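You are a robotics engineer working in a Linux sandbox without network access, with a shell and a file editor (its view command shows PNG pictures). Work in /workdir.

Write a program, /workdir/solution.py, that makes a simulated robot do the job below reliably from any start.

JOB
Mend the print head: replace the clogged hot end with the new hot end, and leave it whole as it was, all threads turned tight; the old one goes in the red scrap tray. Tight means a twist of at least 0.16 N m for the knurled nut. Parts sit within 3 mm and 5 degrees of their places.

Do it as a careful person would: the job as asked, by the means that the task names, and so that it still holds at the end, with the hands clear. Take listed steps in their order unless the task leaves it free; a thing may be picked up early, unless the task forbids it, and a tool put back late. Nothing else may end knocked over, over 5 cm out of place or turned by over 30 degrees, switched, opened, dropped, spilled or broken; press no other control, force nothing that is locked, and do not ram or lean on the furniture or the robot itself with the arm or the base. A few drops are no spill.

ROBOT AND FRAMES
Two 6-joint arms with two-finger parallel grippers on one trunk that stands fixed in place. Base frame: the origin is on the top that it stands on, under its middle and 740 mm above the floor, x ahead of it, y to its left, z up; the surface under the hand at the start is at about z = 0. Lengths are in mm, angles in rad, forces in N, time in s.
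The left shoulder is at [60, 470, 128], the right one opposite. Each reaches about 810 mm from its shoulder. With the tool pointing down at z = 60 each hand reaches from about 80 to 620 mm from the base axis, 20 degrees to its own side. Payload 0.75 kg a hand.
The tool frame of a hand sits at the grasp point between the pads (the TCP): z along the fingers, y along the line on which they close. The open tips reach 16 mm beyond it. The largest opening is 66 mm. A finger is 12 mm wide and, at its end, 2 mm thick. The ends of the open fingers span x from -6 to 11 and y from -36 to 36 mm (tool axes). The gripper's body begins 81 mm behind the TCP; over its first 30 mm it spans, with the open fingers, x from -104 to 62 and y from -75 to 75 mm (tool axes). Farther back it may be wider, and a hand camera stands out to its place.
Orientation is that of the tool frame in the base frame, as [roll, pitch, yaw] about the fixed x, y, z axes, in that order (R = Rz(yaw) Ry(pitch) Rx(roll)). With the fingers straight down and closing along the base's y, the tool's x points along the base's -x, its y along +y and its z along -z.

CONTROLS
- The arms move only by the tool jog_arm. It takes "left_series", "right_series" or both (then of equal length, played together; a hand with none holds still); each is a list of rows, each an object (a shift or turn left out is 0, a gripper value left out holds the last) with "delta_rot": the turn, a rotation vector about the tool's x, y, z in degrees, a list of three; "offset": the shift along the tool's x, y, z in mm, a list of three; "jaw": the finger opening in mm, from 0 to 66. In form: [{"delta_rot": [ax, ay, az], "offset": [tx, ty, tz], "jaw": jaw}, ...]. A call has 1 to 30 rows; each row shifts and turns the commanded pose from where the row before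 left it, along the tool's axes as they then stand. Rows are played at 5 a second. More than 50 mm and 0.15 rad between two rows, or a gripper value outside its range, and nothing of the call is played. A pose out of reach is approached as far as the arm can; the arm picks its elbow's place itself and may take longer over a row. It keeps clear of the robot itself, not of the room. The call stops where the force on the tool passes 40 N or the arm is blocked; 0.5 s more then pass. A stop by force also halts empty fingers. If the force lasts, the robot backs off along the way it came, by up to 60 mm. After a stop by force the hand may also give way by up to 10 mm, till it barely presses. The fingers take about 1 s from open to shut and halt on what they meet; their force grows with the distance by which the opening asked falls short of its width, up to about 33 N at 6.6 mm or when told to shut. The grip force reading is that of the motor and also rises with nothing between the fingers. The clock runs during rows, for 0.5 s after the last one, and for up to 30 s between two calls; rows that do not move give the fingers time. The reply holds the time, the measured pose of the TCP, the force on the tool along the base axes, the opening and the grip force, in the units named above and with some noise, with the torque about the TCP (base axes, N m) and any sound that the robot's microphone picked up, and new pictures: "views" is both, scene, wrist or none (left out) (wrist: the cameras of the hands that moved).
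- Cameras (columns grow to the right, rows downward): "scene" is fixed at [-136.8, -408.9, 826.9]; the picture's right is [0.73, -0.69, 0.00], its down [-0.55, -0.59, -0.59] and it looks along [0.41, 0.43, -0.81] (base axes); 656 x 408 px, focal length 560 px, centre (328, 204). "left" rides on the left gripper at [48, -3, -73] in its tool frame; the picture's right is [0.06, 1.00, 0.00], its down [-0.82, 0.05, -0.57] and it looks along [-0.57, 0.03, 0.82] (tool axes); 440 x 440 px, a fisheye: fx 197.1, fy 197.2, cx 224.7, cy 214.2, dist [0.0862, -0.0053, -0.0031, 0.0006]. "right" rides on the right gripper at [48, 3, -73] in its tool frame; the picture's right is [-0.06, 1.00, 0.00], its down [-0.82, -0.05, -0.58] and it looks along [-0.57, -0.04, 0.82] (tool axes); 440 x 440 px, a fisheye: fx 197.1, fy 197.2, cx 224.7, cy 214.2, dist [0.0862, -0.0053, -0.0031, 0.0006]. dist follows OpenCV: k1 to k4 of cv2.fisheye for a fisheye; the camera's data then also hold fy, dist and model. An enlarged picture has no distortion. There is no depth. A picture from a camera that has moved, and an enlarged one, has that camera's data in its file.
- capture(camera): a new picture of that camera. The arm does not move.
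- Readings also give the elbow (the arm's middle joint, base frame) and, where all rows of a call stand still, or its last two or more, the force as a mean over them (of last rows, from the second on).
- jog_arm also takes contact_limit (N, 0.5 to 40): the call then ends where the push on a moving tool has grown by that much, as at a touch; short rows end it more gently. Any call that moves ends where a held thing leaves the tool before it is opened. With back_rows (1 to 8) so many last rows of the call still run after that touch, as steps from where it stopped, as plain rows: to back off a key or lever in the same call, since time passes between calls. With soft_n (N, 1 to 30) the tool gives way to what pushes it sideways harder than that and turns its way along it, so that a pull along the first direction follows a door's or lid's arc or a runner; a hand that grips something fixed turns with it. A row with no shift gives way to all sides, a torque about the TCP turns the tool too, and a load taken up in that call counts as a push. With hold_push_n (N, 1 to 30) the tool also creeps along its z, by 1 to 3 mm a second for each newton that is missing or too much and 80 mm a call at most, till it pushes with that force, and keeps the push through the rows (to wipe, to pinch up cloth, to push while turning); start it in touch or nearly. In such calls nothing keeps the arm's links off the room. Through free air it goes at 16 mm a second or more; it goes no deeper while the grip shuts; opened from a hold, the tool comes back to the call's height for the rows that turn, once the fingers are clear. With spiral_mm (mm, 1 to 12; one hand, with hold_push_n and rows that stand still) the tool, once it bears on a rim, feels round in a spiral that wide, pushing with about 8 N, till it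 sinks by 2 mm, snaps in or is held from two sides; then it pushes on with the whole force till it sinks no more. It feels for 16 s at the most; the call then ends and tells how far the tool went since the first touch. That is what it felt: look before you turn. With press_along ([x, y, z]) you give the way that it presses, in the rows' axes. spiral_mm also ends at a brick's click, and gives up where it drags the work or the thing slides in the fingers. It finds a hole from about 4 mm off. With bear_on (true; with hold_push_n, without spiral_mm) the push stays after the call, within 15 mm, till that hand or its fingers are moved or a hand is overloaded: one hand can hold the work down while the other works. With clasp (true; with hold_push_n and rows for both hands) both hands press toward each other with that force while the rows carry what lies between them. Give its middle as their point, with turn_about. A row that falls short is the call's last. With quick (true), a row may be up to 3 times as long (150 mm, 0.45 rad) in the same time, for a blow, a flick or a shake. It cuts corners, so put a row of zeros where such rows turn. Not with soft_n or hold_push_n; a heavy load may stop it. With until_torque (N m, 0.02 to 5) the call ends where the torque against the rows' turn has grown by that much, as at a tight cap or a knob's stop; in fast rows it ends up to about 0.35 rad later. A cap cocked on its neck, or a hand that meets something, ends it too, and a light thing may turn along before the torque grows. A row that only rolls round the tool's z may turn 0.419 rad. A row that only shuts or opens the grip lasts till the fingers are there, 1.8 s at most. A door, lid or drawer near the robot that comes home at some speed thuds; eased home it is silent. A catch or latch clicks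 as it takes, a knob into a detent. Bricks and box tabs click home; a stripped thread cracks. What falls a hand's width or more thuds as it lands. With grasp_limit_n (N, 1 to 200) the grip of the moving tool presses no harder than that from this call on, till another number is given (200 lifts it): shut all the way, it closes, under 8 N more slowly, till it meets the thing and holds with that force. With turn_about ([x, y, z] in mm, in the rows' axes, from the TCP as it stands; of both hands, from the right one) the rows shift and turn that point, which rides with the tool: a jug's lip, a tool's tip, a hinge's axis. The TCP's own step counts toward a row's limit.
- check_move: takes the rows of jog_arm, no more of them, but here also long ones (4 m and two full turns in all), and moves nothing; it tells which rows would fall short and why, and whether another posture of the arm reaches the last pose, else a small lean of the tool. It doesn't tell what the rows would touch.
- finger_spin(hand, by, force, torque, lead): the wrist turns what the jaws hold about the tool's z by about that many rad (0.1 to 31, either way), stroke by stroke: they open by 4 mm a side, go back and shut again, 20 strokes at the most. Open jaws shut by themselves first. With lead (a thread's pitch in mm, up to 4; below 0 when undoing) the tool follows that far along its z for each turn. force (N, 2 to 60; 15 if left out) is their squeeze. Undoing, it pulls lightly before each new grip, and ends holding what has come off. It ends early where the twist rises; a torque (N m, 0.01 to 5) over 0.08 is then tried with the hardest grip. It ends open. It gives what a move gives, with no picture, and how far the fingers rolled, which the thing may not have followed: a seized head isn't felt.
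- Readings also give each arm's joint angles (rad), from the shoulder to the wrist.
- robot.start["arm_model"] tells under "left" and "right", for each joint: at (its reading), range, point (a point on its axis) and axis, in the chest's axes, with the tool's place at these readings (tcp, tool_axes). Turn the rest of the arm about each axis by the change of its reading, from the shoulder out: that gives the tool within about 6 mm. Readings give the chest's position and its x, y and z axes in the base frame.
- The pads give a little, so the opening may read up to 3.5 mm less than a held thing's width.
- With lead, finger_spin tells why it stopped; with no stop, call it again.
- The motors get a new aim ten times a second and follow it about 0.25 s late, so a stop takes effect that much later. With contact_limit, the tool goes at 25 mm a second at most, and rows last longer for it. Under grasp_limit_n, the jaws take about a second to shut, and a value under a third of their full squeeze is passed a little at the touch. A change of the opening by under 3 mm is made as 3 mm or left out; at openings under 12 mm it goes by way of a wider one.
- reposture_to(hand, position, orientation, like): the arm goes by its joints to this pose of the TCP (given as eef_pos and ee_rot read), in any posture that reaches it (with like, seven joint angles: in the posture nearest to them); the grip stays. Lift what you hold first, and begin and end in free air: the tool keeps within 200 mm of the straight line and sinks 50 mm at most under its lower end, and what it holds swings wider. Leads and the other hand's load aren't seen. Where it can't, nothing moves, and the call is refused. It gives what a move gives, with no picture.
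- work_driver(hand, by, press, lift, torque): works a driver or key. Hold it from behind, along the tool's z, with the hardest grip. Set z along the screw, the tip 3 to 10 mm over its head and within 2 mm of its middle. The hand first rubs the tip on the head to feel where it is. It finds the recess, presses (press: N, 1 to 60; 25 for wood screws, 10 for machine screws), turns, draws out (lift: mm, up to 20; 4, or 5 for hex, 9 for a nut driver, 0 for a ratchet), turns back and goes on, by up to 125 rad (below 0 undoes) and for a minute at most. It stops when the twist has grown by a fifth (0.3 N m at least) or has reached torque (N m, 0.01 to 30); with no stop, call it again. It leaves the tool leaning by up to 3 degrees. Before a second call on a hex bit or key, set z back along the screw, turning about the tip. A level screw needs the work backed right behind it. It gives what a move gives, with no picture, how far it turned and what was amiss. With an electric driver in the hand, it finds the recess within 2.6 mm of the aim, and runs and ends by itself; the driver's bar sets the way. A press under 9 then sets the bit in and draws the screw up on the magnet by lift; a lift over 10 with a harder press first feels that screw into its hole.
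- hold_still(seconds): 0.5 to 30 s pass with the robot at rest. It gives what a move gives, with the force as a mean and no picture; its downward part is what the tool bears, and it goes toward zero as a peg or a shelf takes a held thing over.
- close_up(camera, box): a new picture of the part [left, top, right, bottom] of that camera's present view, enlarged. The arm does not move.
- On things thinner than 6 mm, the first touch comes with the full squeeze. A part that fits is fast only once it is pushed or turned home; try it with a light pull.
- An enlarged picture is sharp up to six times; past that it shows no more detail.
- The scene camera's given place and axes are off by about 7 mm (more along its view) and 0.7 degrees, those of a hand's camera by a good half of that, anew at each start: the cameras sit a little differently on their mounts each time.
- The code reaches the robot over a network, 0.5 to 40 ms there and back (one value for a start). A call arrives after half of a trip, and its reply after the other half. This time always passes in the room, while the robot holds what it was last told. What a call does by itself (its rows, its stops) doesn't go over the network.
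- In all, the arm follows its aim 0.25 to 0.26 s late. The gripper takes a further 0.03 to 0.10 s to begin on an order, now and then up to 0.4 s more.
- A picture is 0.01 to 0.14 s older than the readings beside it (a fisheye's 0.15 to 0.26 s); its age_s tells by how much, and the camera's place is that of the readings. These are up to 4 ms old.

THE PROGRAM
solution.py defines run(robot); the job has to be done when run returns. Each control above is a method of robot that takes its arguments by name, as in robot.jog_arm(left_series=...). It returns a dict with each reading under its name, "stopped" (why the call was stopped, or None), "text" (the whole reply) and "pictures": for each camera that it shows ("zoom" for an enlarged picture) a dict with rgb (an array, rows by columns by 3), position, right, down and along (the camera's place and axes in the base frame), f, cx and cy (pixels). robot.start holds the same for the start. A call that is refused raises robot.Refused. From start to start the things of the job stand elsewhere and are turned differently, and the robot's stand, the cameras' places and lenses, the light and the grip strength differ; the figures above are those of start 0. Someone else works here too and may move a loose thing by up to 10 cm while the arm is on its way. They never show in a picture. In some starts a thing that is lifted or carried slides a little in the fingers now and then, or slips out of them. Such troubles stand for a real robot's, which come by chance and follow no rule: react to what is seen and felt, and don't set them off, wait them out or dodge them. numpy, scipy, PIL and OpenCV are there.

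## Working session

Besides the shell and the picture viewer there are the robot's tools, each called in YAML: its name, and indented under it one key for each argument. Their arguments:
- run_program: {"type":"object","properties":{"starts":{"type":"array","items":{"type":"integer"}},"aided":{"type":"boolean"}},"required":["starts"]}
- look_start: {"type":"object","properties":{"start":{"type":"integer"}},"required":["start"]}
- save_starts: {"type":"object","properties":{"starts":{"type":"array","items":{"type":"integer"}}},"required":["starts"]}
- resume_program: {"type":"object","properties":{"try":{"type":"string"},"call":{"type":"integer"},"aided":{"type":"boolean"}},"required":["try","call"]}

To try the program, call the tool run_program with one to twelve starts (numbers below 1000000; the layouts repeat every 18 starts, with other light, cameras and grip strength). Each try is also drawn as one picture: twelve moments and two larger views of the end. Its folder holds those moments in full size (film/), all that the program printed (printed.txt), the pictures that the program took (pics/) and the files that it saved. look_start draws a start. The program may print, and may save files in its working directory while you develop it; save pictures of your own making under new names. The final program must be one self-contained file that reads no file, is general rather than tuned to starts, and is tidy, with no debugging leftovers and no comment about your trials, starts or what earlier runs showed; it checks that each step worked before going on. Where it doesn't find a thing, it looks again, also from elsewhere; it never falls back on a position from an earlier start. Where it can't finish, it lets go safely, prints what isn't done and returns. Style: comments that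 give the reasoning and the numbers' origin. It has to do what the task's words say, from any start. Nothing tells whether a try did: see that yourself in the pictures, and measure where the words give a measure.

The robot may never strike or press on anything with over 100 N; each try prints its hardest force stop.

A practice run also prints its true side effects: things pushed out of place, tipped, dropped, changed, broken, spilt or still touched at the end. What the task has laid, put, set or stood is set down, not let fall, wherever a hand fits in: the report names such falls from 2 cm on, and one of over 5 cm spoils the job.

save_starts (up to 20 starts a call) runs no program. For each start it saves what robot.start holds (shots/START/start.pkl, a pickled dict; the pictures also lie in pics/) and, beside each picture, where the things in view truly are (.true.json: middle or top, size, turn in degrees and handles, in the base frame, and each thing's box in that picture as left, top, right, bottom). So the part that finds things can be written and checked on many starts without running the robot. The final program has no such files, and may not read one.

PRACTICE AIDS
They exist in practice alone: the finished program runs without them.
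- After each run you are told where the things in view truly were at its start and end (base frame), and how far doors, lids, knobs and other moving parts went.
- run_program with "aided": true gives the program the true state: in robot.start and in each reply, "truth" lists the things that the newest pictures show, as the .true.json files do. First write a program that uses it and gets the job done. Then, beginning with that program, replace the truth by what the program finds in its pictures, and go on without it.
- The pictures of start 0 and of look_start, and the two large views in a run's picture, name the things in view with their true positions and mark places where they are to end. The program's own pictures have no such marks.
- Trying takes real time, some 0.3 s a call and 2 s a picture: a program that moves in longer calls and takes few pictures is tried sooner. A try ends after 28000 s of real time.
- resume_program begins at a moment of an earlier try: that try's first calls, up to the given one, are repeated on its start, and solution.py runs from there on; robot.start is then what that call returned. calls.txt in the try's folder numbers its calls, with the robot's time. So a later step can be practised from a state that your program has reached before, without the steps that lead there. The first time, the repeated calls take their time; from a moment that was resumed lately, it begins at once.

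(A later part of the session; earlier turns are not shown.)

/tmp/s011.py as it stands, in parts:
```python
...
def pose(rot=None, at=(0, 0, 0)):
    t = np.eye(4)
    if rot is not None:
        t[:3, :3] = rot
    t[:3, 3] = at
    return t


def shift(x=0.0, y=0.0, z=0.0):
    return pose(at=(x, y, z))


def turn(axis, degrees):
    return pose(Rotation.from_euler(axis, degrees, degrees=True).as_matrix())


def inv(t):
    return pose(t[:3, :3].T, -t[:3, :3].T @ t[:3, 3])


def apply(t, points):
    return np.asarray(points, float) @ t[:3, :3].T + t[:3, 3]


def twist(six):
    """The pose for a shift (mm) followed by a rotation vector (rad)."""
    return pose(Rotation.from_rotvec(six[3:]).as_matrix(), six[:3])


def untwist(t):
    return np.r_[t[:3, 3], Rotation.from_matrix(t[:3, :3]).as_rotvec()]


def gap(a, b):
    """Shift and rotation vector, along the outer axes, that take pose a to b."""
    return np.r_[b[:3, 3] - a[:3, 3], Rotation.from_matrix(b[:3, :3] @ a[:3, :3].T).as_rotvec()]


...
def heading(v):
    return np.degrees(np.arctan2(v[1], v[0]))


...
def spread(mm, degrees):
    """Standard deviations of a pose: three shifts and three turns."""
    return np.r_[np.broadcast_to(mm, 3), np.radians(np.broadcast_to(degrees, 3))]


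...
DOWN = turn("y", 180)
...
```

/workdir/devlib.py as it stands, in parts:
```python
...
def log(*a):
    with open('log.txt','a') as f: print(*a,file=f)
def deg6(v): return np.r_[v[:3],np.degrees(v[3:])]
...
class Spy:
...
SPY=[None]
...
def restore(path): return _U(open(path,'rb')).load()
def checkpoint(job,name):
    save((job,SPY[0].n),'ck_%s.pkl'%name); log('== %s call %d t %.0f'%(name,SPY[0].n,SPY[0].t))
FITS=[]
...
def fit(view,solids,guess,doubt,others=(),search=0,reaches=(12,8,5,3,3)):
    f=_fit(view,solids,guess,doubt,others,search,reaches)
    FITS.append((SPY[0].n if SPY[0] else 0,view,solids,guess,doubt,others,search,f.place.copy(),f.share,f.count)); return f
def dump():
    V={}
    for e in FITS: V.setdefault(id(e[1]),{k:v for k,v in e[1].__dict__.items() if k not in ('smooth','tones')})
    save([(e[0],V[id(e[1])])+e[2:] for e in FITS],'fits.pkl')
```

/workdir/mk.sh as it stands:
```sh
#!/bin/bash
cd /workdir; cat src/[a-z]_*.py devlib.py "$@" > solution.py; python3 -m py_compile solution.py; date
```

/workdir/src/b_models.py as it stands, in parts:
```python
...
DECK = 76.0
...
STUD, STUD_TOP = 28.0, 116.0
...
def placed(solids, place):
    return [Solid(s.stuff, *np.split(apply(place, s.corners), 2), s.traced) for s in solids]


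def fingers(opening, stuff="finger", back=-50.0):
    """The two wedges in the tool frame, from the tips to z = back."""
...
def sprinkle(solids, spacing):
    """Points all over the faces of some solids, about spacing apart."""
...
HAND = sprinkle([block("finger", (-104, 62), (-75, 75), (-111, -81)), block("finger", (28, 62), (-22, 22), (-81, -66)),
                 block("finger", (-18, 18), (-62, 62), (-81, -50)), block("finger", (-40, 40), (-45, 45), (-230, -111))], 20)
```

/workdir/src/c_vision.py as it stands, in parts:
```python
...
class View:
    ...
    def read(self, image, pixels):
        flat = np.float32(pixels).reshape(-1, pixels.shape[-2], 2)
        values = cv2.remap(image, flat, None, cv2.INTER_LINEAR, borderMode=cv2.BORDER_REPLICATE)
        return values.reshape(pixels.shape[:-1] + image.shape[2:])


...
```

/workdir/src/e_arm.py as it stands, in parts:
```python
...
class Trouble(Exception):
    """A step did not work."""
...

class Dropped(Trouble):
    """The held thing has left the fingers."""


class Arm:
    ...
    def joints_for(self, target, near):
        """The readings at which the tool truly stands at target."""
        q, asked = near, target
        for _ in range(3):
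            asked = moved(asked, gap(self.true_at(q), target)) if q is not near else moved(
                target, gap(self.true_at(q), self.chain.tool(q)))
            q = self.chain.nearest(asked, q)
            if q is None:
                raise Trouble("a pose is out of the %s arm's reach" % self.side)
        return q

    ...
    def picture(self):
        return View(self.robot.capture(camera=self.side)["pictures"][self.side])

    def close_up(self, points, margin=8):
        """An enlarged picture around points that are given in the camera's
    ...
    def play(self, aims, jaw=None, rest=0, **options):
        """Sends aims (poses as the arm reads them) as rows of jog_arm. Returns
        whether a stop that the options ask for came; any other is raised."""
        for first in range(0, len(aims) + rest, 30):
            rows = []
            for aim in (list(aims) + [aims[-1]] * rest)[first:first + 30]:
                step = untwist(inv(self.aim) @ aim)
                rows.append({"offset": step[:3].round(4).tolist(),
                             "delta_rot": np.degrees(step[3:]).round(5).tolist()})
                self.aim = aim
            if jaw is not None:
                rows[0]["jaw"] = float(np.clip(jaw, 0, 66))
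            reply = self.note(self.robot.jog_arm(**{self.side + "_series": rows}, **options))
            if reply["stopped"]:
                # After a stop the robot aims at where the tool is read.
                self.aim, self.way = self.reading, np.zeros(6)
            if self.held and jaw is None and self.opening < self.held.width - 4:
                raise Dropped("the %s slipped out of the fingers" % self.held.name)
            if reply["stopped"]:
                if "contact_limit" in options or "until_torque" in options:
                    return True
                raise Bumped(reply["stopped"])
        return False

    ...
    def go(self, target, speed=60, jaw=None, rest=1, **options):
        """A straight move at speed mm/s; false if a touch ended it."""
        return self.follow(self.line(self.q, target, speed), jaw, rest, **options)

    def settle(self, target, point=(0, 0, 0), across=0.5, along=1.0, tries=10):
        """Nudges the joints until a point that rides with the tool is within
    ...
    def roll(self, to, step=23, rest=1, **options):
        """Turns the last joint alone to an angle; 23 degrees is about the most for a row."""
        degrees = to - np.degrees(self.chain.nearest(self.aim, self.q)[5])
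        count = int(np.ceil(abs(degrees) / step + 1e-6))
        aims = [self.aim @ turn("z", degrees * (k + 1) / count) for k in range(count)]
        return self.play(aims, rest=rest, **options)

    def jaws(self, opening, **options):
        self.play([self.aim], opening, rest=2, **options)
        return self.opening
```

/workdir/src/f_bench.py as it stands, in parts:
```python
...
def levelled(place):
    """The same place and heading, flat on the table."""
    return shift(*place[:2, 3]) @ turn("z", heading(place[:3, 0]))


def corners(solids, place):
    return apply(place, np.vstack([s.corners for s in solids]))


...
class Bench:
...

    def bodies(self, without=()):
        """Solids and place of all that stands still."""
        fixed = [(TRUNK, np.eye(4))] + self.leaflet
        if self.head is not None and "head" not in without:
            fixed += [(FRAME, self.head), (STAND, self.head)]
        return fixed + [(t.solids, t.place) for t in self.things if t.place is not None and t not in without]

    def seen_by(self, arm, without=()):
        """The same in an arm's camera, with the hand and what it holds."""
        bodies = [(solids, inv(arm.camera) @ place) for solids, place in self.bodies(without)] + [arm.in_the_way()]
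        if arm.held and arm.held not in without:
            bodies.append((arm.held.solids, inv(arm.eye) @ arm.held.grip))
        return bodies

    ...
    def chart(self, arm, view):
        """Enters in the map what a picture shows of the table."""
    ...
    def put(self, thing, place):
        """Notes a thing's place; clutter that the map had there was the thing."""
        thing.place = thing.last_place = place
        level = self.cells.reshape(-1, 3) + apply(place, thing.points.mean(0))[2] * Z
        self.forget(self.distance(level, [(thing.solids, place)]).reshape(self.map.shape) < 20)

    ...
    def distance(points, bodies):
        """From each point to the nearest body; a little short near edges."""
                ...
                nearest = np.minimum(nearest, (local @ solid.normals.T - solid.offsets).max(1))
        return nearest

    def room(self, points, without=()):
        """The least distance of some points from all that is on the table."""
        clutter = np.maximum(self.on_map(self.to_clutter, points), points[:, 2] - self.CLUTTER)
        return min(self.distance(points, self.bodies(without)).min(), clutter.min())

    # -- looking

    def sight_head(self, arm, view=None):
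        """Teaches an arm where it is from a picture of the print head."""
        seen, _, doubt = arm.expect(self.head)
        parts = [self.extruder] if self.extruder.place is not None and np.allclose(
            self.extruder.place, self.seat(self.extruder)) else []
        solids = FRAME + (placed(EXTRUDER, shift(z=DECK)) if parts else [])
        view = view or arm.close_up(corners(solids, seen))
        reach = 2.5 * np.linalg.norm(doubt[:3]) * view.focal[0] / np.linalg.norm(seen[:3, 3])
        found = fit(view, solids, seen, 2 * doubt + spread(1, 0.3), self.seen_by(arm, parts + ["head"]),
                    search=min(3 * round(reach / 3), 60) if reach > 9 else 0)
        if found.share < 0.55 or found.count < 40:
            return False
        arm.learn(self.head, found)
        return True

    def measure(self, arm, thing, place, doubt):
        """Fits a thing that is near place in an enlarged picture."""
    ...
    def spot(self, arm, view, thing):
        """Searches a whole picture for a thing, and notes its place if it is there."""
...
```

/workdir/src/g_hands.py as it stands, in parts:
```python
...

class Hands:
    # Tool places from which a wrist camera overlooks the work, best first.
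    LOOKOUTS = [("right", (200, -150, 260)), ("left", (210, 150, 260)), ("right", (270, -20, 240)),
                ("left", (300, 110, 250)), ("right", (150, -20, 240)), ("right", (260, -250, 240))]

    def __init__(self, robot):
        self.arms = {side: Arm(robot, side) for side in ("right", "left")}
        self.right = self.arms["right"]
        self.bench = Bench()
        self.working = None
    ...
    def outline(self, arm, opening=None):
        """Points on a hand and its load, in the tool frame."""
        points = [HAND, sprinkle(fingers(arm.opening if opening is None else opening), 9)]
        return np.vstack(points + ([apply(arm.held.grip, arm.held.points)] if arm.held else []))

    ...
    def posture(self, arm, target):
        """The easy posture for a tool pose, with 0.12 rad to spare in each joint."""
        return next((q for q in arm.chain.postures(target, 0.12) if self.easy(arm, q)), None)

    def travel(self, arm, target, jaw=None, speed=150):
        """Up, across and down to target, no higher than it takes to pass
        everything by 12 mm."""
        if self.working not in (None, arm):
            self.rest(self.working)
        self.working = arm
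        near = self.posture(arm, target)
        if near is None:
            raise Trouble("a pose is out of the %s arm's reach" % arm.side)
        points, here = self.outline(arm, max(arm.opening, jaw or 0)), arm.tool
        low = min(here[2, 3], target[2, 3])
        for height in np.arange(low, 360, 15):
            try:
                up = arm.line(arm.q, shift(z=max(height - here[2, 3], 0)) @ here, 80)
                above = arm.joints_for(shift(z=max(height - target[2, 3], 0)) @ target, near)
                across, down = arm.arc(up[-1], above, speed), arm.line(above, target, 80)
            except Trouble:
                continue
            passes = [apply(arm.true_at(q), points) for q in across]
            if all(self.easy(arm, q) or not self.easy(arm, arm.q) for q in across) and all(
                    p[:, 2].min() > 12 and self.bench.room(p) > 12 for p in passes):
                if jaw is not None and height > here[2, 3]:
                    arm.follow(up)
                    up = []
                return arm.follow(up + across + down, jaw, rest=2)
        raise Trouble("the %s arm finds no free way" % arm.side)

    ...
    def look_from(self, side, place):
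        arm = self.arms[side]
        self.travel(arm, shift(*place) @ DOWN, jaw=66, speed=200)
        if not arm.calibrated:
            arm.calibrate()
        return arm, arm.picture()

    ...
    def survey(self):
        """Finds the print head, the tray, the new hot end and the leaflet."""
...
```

```bash
cd /workdir; cat >> src/g_hands.py <<'E'

    def find(self, thing):
        """Looks for a thing from above where it was last, then from all lookouts."""
        thing.place, views = None, list(self.LOOKOUTS)
        if thing.last_place is not None:
            x, y, _ = apply(thing.last_place, thing.points.mean(0))
            sides = sorted(self.arms, key=lambda side: self.arms[side] is not self.working)
            views = [(side, (np.clip(x + 20, 150, 290), y, 200)) for side in sides] + views
        for side, place in views:
            try:
                arm, view = self.look_from(side, place)
            except Unreachable:
                continue
            self.bench.sight_head(arm, view)
            if self.bench.spot(arm, view, thing):
                self.bench.chart(arm, view)
                return
        raise Trouble("the %s is not to be seen" % thing.name)

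    # -- picking up

    def choose(self, thing, place, grasps, arms):
        """The arm and grasp with the most room for the way in, or None if no
        finger would pass with 2 mm to spare."""
        options = []
        for arm in arms:
            for grasp in grasps:
                ways = [place @ grasp.tool @ shift(z=-back) for back in (0, 15, 35, self.HOVER)]
                if all(self.posture(arm, tool) is not None for tool in ways[::3]):
                    points = np.vstack([HAND, sprinkle(fingers(grasp.opening), 6)])
                    room = min(self.bench.room(apply(tool, points), [thing, *self.bench.under(thing)]) for tool in ways)
                    if room > 2:
                        options.append((min(room, 8) - grasp.cost + (arm is self.working), len(options), arm, grasp))
        return max(options)[2:] if options else None

    def approach(self, arm, thing, grasp):
        """Brings the open fingers round a thing, looking at it twice on the way.
        False if it is no longer where it was."""
        bench = self.bench
        self.travel(arm, thing.place @ grasp.tool @ shift(z=-self.HOVER), jaw=grasp.opening)
        for back in (22, 0):
            if bench.seated(thing):
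                if not bench.sight_head(arm):
                    raise Trouble("the print head is not to be made out")
            else:
                found = bench.measure(arm, thing, thing.place, thing.DOUBT)
                strayed = np.abs(apply(found.place, thing.points) - apply(thing.place, thing.points)).max()
                if found.share < 0.55:
                    thing.place = None
                    return False
                bench.put(thing, found.place)
                if strayed > 12:
                    return False
            target = thing.place @ grasp.tool @ shift(z=-back)
            if not back:
                arm.settle(target @ shift(z=-22), PAD, 1.0, 2.0, tries=4)
            if not arm.go(target, **({} if back else {"contact_limit": 18})):
                arm.go(target @ shift(z=-30))
                return False
        arm.settle(target, PAD, 0.8, 1.0, tries=6)
        return True

    def take(self, arm, thing, grasp):
        """Notes that the shut fingers hold a thing. They have centred it and
        turned it square to themselves; the rest is as it lay."""
        off = untwist(inv(arm.tool) @ thing.place @ grasp.tool) * [1, 0, 1, 0, 1, 0]
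        thing.grip, thing.width = twist(off) @ inv(grasp.tool), grasp.width
        thing.last_place, thing.place, arm.held = thing.place, None, thing

    def pick(self, thing, grasps, arms, lift=30):
        """Picks a thing up and returns the arm that holds it."""
        for _ in range(6):
            if thing.place is None:
                self.find(thing)
            choice = self.choose(thing, thing.place, grasps, arms)
            if choice is None:
                raise Unreachable("there is no room to grip the %s" % thing.name)
            arm, grasp = choice
            if not self.approach(arm, thing, grasp):
                continue
            if abs(arm.jaws(0, grasp_limit_n=200) - grasp.width) < 2.5:
                self.take(arm, thing, grasp)
                arm.go(shift(z=lift) @ arm.tool, speed=40)
                return arm
            arm.jaws(grasp.opening)
            arm.go(arm.tool @ shift(z=-self.HOVER))
        raise Trouble("the %s can't be gripped" % thing.name)

    def check_grip(self, arm):
        """Measures how the held thing sits: it can slide along the pads and
        turn about the line on which they close."""
        thing = arm.held
        solids, seen = placed(thing.solids, thing.grip), inv(arm.eye)
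        view = arm.close_up(corners(solids, seen), margin=20)
        others = self.bench.seen_by(arm, [thing])
        found = fit(view, solids, seen, spread((3, 0.3, 3), (0.5, 5, 0.5)), others, reaches=(24, 12, 8, 5, 3, 3))
        if found.share < 0.5:
            return False
        thing.grip = arm.eye @ found.place @ thing.grip
        return True

    # -- setting down

    def release(self, arm, back=45):
        thing = arm.held
        thing.place = thing.last_place = arm.tool @ thing.grip
        arm.held, here = None, arm.tool
        arm.jaws(thing.width + 14)
        arm.go(here @ shift(z=-back))

    def lay(self, arm, places):
        """Sets the held thing down on the first of some places (a function that
        lists them anew from the map) that the hand can reach and that is still
        free when it gets there."""
        thing, bench = arm.held, self.bench

        def fits(place):
            tools = [shift(z=rise) @ place @ inv(thing.grip) for rise in (0, 25, self.HOVER)]
            points = self.outline(arm, thing.width + 14)
            return all(self.posture(arm, tool) is not None for tool in tools) and all(
                bench.room(apply(tool, points), bench.under(thing)) > 8 for tool in tools)

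        for _ in range(5):
            place = next(filter(fits, places()), None)
            if place is None:
                break
            self.travel(arm, shift(z=self.HOVER) @ place @ inv(thing.grip), speed=120)
            view = arm.picture()
            if thing is bench.old and not bench.spot(arm, view, bench.tray):
                raise Moved("the scrap tray has gone")
            bench.chart(arm, view)
            self.check_grip(arm)
            again = min(places(), key=lambda other: np.abs(other - place).sum(), default=None)
            if again is None or np.linalg.norm(gap(again, place)[:3]) > 15 or not fits(again):
                continue
            tool = again @ inv(thing.grip)
            arm.go(shift(z=10) @ tool)
            arm.settle(shift(z=10) @ tool, PAD, 2.0, 1.5, tries=3)
            # The arm is soft: it has touched down once it stays behind its aim.
            for depth in (2, 5, 8, 11):
                if not arm.go(shift(z=-depth) @ tool, speed=25, contact_limit=10) or arm.tool[2, 3] > tool[2, 3] - depth + 1.5:
                    break
            self.release(arm)
            return
        raise Trouble("there is no free place for the %s" % thing.name)
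E
python3 - <<'E'
s=open('src/g_hands.py').read()
s=s.replace('raise Trouble("a pose is out of','raise Unreachable("a pose is out of').replace('raise Trouble("the %s arm finds no','raise Unreachable("the %s arm finds no').replace("            except Trouble:\n                continue\n            passes","            except Unreachable:\n                continue\n            passes")
s=s.replace('''class Hands:
''','''# The middle of the pads, in the tool frame.
PAD = np.array([3.0, 0.0, 9.0])


class Grasp:
    """A tool pose in a thing's frame, the thing's width there, the opening for
    the way in, and how much room (mm) it is worth to use a better one."""

    def __init__(self, tool, width, opening, cost=0.0):
        self.tool, self.width, self.opening, self.cost = tool, width, opening, cost


class Hands:
    HOVER = 70.0
''')
open('src/g_hands.py','w').write(s)
s=open('src/e_arm.py').read()
s=s.replace('raise Trouble("a pose is out of','raise Unreachable("a pose is out of')
s=s.replace('''class Dropped(''','''class Unreachable(Trouble):
    """An arm can't get to a pose, or not without touching something."""


class Moved(Trouble):
    """A thing is no longer where it was."""


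class Dropped(''')
open('src/e_arm.py','w').write(s)
s=open('src/f_bench.py').read()
s=s.replace('''    def bodies(self''','''    def seated(self, thing):
        return thing.place is not None and np.allclose(thing.place, self.seat(thing))

    def under(self, thing):
        """What a thing may lie in, and so is no obstacle to handling it."""
        return [self.tray] if thing is self.old else []

    def bodies(self''')
s=s.replace('''[self.extruder] if self.extruder.place is not None and np.allclose(
            self.extruder.place, self.seat(self.extruder)) else []''','''[self.extruder] if self.seated(self.extruder) else []''')
s=s.replace('''    # -- looking
''','''    def free_spots(self, radius):
        """Places on the table, seen to be bare, for a thing of some radius: the
        roomiest first and, of like ones, those near the print head. The strip
        along the table's edge and the lane beside the head, where a hand comes
        in level, are left out."""
        cells = self.cells[::3, ::3].reshape(-1, 3)
        seen = ndimage.distance_transform_edt(self.map == self.FREE)[::3, ::3].ravel() * self.CELL
        room = np.minimum(seen + 10, self.distance(cells + 5 * Z, self.bodies())) - radius
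        x, y, _ = apply(inv(self.head), cells).T
        score = np.minimum(room, 35) - 0.05 * np.hypot(x, y) - 25 * (x > -75 - radius)
        good = (room > 14) & (cells[:, 0] > 45 + radius)
        return [shift(*cell) for cell in cells[good][np.argsort(-score[good])]]

    # -- looking
''')
open('src/f_bench.py','w').write(s)
E
cat > src/h_job.py <<'E'


# ---------------------------------------------------------------------------
# The job, in the order of the leaflet.
# ---------------------------------------------------------------------------

# A nut is held on the roll axis, with the finger tips 2 mm under its knurl.
NUT_GRASPS = [Grasp(shift(z=19) @ turn("z", way) @ DOWN, 24, 38) for way in range(0, 360, 30)]
# The extruder is too long for the jaws; across motor and wheel it is balanced.
EXTRUDER_GRASPS = [Grasp(shift(7, 0, 34) @ turn("z", way) @ DOWN @ shift(-3.5), 55.5, 66) for way in (90, -90)]


def neck_grasp(way, opening, cost=0.0):
    """From the side, 16 degrees toward the nozzle and with the camera on that
    side: the hand is then nearly upright over a lying hot end, and its camera
    clears the table when the hot end stands in the carriage."""
    return Grasp(shift(z=12.3) @ turn("z", way) @ turn("y", 106) @ shift(*-PAD), 15.5, opening, cost)


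NECK_GRASPS = [neck_grasp(way, opening, abs(way) / 10 + (34 - opening) / 4)
               for way in (0, 15, -15) for opening in (34, 25)]
FIN_GRASPS = [Grasp(shift(z=-14) @ turn("z", way) @ turn("y", 90 + lean) @ turn("z", flip) @ shift(*-PAD), 21.5, opening,
                    (abs(way) + abs(lean)) / 10 + (38 - opening) / 4)
              for way in (0, 15, -15) for lean in (0, 18, -18) for flip in (0, 180) for opening in (38, 30)]


def laid(spot, azimuth):
    """A hot end lying with its middle over a spot, on the rim of its flange."""
    return spot @ turn("z", azimuth) @ shift(21, 0, 13.9) @ turn("y", 84)


class Job(Hands):
    # Strokes run between these angles of the last joint, whose range is 175.
    SWING = 150
    # The thread rises 0.8 mm a turn (measured), so this much in a stroke.
    LEAD = 0.8 * 2 * SWING / 360

    def roll_pose(self, place, degrees):
        """The tool pointing down at a place, with its last joint at an angle."""
        return shift(*place[:3, 3]) @ turn("z", heading(place[:2, 3] - self.right.chain.shoulder[:2]) - degrees) @ DOWN

    def stuck(self, arm):
        """Whether what the fingers hold stays down under a light pull (8 mm of
        aim is some 12 N)."""
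        aim, height = arm.aim, arm.tool[2, 3]
        arm.play([shift(z=8) @ aim], rest=2)
        if arm.tool[2, 3] - height > 2:
            return False
        arm.play([aim])
        return True

    def next_stroke(self, arm, target, begin):
        arm.jaws(36)
        arm.roll(begin)
        arm.settle(target, (0, 0, 10), 1.2, 1.2, tries=5)

    def unscrew(self, nut):
        arm = self.right
        target = self.roll_pose(nut.place @ shift(z=19.5), self.SWING)
        grasp = Grasp(inv(nut.place) @ target, 24, 36)
        if not self.approach(arm, nut, grasp):
            raise Trouble("the fingers don't get round a nut")
        for _ in range(16):
            if abs(arm.jaws(0, grasp_limit_n=20) - grasp.width) > 2.5:
                raise Trouble("a nut is not between the fingers")
            arm.roll(-self.SWING)
            if not self.stuck(arm):
                nut.place = arm.tool @ inv(grasp.tool)
                self.take(arm, nut, grasp)
                arm.jaws(0, grasp_limit_n=200)
                arm.go(shift(z=15) @ arm.tool, speed=40)
                return
            target = shift(z=self.LEAD) @ target
            self.next_stroke(arm, target, self.SWING)
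        raise Trouble("a nut doesn't come off")

    def park(self, arm, radius):
        """Sets the held part down upright, turned as it is or by quarter turns."""
        now = heading((arm.tool @ arm.held.grip)[:3, 0])
        self.lay(arm, lambda: (spot @ turn("z", now + way) for spot in self.bench.free_spots(radius)
                               for way in (0, 90, -90, 180)))

    def take_off_nut(self, nut):
        self.unscrew(nut)
        self.park(self.right, 14)

    def take_off_extruder(self):
        self.pick(self.bench.extruder, EXTRUDER_GRASPS, [self.right], lift=STUD_TOP - DECK + 10)
        self.park(self.right, 42)

    def scrap_old(self):
        bench = self.bench
        grasp = neck_grasp(90, 30)
        arm = self.pick(bench.old, [grasp], [self.right], lift=70)
        bench.old.grip = bench.old.grip @ turn("z", 90)
        self.lay(arm, lambda: (laid(bench.tray.place @ shift(z=4), way) for way in (0, 180, 30, -30, 150, -150)))

    def hold_over(self, arm, place, height):
        """The tool pose that holds the part at a height over a place."""
        return place @ shift(z=height) @ inv(arm.held.grip)

    def fit_hot_end(self):
        bench, new = self.bench, self.bench.new
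        arm = self.pick(new, NECK_GRASPS, list(self.arms.values()))
        new.grip = new.grip @ turn("z", heading(inv(new.grip)[:3, 2]))
        seat = bench.seat(new) @ turn("z", 90 if arm is self.right else -90)
        self.travel(arm, self.hold_over(arm, seat @ shift(-80), 42), speed=120)
        bench.sight_head(arm)
        self.check_grip(arm)
        self.travel(arm, self.hold_over(arm, seat, 75), speed=100)
        arm.settle(self.hold_over(arm, seat, 75), apply(new.grip, (0, 0, -55)), 1.0, 2.0)
        arm.go(self.hold_over(arm, seat, 36), contact_limit=12)
        bench.sight_head(arm)
        self.check_grip(arm)
        arm.settle(self.hold_over(arm, seat, 35), apply(new.grip, (0, 0, -30)), 0.4, 1.5)
        for height in (26, 12, -2):
            arm.go(self.hold_over(arm, seat, height), contact_limit=12)
        self.release(arm, 70)
        new.place = bench.seat(new)

    def fit_extruder(self):
        bench, extruder = self.bench, self.bench.extruder
        arm, seat = self.pick(extruder, EXTRUDER_GRASPS, [self.right]), bench.seat(extruder)
        self.travel(arm, self.hold_over(arm, seat, 56), speed=120)
        bench.sight_head(arm)
        self.check_grip(arm)
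        arm.go(self.hold_over(arm, seat, 44))
        bench.sight_head(arm)
        arm.settle(self.hold_over(arm, seat, 43), extruder.grip[:3, 3], 0.3, 1.5)
        for height in (35, 20, 10, -2):
            arm.go(self.hold_over(arm, seat, height), contact_limit=12)
        self.release(arm)
        extruder.place = seat

    def start_nut(self, nut):
        bench = self.bench
        arm, seat = self.pick(nut, NUT_GRASPS, [self.right]), bench.seat(nut)
        seat = self.roll_pose(seat, -self.SWING) @ pose(nut.grip[:3, :3])
        seat = levelled(seat) @ shift(z=DECK + 33)
        self.travel(arm, self.hold_over(arm, seat, 24), speed=120)
        bench.sight_head(arm)
        self.check_grip(arm)
        arm.go(self.hold_over(arm, seat, 11))
        bench.sight_head(arm)
        arm.settle(self.hold_over(arm, seat, 10), nut.grip[:3, 3], 0.3, 1.5)
        return seat
E
cat >> devlib.py <<'E'
def trace(cls,name,fn):
    o=getattr(cls,name)
    def f(s,*a,**k):
        pre=fn(s,a,k,None,True); r=o(s,*a,**k); m=fn(s,a,k,(pre,r),False)
        if m: log('  %d'%SPY[0].n,m)
        return r
    setattr(cls,name,f)
def _sight(s,a,k,x,pre):
    if pre: return a[0].tool
    return 'sight %s %.2f n%d %s'%(x[1],FITS[-1][-2],FITS[-1][-1],deg6(gap(x[0],a[0].tool)).round(1))
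trace(Bench,'sight_head',_sight)
def _meas(s,a,k,x,pre):
    if not pre: return 'measure %s %.2f n%d %s'%(a[1].name,x[1].share,x[1].count,deg6(gap(a[2],x[1].place)).round(1))
trace(Bench,'measure',_meas)
def _grip(s,a,k,x,pre):
    if pre: return a[0].held.grip
    return 'grip %.2f n%d %s'%(FITS[-1][-2],FITS[-1][-1],deg6(gap(x[0],a[0].held.grip)).round(1))
trace(Hands,'check_grip',_grip)
def _go(s,a,k,x,pre):
    if not pre and 'contact_limit' in k: return 'touch-go %s miss %s F %s'%(x[1],deg6(gap(a[0],s.tool)).round(1),s.force)
trace(Arm,'go',_go)
def _settle(s,a,k,x,pre):
    if pre: return SPY[0].n
    if not x[1]: return 'settle failed %d %s'%(SPY[0].n-x[0],(apply(s.tool,a[1])-apply(a[0],a[1])).round(1))
trace(Arm,'settle',_settle)
E
cat > exp.py <<'E'
def run(robot):
  SPY[0]=robot=Spy(robot)
  try: run2(robot)
  finally: dump()
def run2(robot):
    j=Job(robot); b=j.bench
    j.survey(); checkpoint(j,'survey')
    for k,n in enumerate(b.nuts): j.take_off_nut(n); checkpoint(j,'nut%d'%k)
    j.take_off_extruder(); checkpoint(j,'extruder')
    j.scrap_old(); checkpoint(j,'old')
    j.fit_hot_end(); checkpoint(j,'new')
    j.fit_extruder(); checkpoint(j,'refit')
    j.seat=j.start_nut(b.nuts[0]); checkpoint(j,'over')
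E
./mk.sh exp.py
```

```text
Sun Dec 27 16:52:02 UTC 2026
```

run_program:
  starts: [6]
  aided: true

```text
start 6: the program crashed; ended at 354 s after 216 calls; force stops 0; side effects: none; picture: runs/016_start6/film.png
truly, at the start (base frame, mm): new hot end middle [142.0, -53.0, 12.0], turned -134.0 degrees; extruder middle [248.0, -90.0, 94.0], turned -90.0 degrees; knurled nut middle [241.0, -62.0, 116.0], turned -90.0 degrees; knurled nut middle [241.0, -118.0, 116.0], turned -90.0 degrees; scrap top [256.0, -265.0, 4.0], turned -87.0 degrees; sun gear middle [365.0, 365.0, 24.0], turned -72.0 degrees; gearbox base middle [299.0, 490.0, 32.0], turned -90.0 degrees; thumb nut middle [430.0, 362.0, 8.0], turned -90.0 degrees; gearbox leaflet middle [625.0, 490.0, 133.0], turned -90.0 degrees; brass bush middle [304.0, 361.0, 11.0], turned -76.0 degrees; thumb nut middle [366.0, 300.0, 8.0], turned -90.0 degrees; large bearing middle [438.0, 300.0, 4.0], turned -83.0 degrees; red scrap tray middle [256.0, -265.0, 16.0], turned -87.0 degrees; brass bush middle [303.0, 300.0, 11.0], turned -109.0 degrees; large bearing middle [235.0, 365.0, 4.0], turned -97.0 degrees; top bridge middle [435.0, 680.0, 4.0], turned -70.0 degrees
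truly, at the end (base frame, mm): new hot end middle [142.0, -53.0, 12.0], turned -134.0 degrees; extruder middle [108.0, 85.0, 18.0], turned 0.0 degrees; knurled nut middle [129.0, -198.0, 8.0], turned 142.0 degrees; knurled nut middle [141.0, -136.0, 8.0], turned 152.0 degrees; clogged hot end middle [250.0, -265.0, 16.0], turned -159.0 degrees; scrap top [257.0, -265.0, 4.0], turned -87.0 degrees; red scrap tray middle [257.0, -265.0, 16.0], turned -87.0 degrees; sun gear middle [365.0, 365.0, 24.0], turned -72.0 degrees; brass bush middle [304.0, 361.0, 11.0], turned -76.0 degrees; thumb nut middle [430.0, 362.0, 8.0], turned -90.0 degrees; gearbox base middle [299.0, 490.0, 32.0], turned -90.0 degrees; thumb nut middle [366.0, 300.0, 8.0], turned -90.0 degrees; brass bush middle [303.0, 300.0, 11.0], turned -109.0 degrees; large bearing middle [235.0, 365.0, 4.0], turned -97.0 degrees; large bearing middle [438.0, 300.0, 4.0], turned -83.0 degrees; brass bush middle [237.0, 300.0, 11.0], turned -109.0 degrees
Traceback (most recent call last):
  File "solution.py", line 1521, in run
    try: run2(robot)
         ~~~~^^^^^^^
  File "solution.py", line 1529, in run2
    j.fit_hot_end(); checkpoint(j,'new')
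    ~~~~~~~~~~~~~^^
  File "solution.py", line 1409, in fit_hot_end
    arm = self.pick(new, NECK_GRASPS, list(self.arms.values()))
  File "solution.py", line 1237, in pick
    raise Unreachable("there is no room to grip the %s" % thing.name)
<run_path>.Unreachable: there is no room to grip the new hot end
```

```bash
cd /workdir; d=$(ls -d runs/* | tail -1); echo $d; cut -c1-170 $d/log.txt
```

```text
runs/016_start6
  4 sight True 0.79 n43 [ 0.4  0.   0.3 -0.   0.1  0. ]
  5 sight True 0.92 n465 [ 0.8  0.8  0.4 -0.2  0.2 -0.1]
  6 measure scrap tray 0.94 n69 [ 0.8 -0.7 -0.1  0.1  0.2 -0.4]
  7 measure new hot end 0.69 n101 [ 1.3  2.4 -3.8 -0.8 -0.4 -3.1]
  11 sight True 0.82 n57 [ 7.1 -1.   3.2 -0.6 -1.7 -4.4]
  12 sight True 0.94 n407 [ 6.2 -0.7 -3.3 -0.2  0.2 -1.1]
== survey call 12 t 13
  15 sight True 0.90 n519 [ 0.1 -1.9  0.1 -0.3  0.2 -0.1]
  17 sight True 0.94 n435 [-0.2  0.2 -0.1 -0.  -0.  -0. ]
  19 touch-go True miss [ 0.  -0.5  0.6  0.  -0.1 -0.1] F [0.8 0.9 3.2]
  81 grip 0.34 n39 [0. 0. 0. 0. 0. 0.]
  83 touch-go True miss [ 1.3 -0.1  1.3 -0.2 -0.5 -0. ] F [1.  2.  5.8]
  84 touch-go True miss [ 1.4 -0.1  4.3 -0.1 -0.4  0.1] F [ 0.1 -0.4 14.7]
== nut0 call 86 t 138
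  90 sight True 0.92 n465 [ 3.1  0.   0.4  0.1  0.  -0.2]
  92 sight True 0.89 n384 [-0.5  0.2  0.4  0.  -0.1  0.1]
  96 touch-go True miss [-0.5 -0.4 -1.4  0.1  0.2 -0. ] F [-1.7 -1.1  1.6]
  161 grip 0.31 n35 [0. 0. 0. 0. 0. 0.]
   STOP 163 stopped in row 4 (right hand): the force on the tool changed by as much as was asked; the commanded pose now lies on the row's line, as far 
  163 touch-go False miss [-0.5  0.6  2.6 -0.1 -0.  -0.4] F [ 0.5 -1.   0.3]
== nut1 call 165 t 271
  169 sight True 0.92 n450 [-0.4 -0.1 -0.2 -0.1  0.1  0. ]
  171 sight True 0.94 n421 [-0.3 -0.   0.1  0.   0.1  0.1]
  174 touch-go True miss [-1.6 -0.4 -0.3  0.1  0.4 -0.2] F [0.7 1.2 3.8]
  182 grip 0.99 n214 [ 0.5  0.3 -0.3  0.1 -0.1  0.1]
  186 touch-go True miss [0.2 0.1 0.7 0.  0.3 0. ] F [-1.  -4.   2.1]
   STOP 187 stopped in row 2 (right hand): the force on the tool changed by as much as was asked; the commanded pose now lies on the row's line, as far 
  187 touch-go False miss [ 0.4  0.4  3.7  0.2  0.2 -0.4] F [0.3 4.8 2.2]
== extruder call 189 t 311
  193 sight True 0.86 n310 [-3.7  0.5 -1.5 -0.  -1.  -0.6]
  195 sight True 0.88 n274 [-0.2 -0.1 -0.4 -0.1  0.1 -0.2]
  198 touch-go True miss [ 0.1 -0.9  2.4  0.3  0.4  0.1] F [-2.  -5.2  1.1]
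  209 measure scrap tray 1.00 n177 [-0.3  0.7  1.8  0.7  0.1  0.2]
  210 grip 0.44 n91 [0. 0. 0. 0. 0. 0.]
  214 touch-go True miss [ 0.   1.9  1.8  0.7 -0.1  0.2] F [ 0.1 -0.8  7.2]
== old call 216 t 354
```

```bash
cd /workdir && ls && wc -l src/*.py devlib.py exp.py
```

```text
__pycache__
ba0.py
cams0.pkl
dev.py
devlib.py
exp.py
fit1.pkl
fit2.pkl
fit3.pkl
grid.py
lib0.py
mk.sh
mont.py
paramfit.py
pics
plot.py
runs
shots
show.py
solution.py
src
start0
t1.py
t10.py
t11.py
t12.py
t2.py
t3.py
t4.py
t5.py
t6.py
t7.py
t8.py
t9.py
v
  127 src/a_geom.py
   86 src/b_models.py
  226 src/c_vision.py
   76 src/d_kin.py
  251 src/e_arm.py
  266 src/f_bench.py
  273 src/g_hands.py
  146 src/h_job.py
   67 devlib.py
   13 exp.py
 1531 total
```

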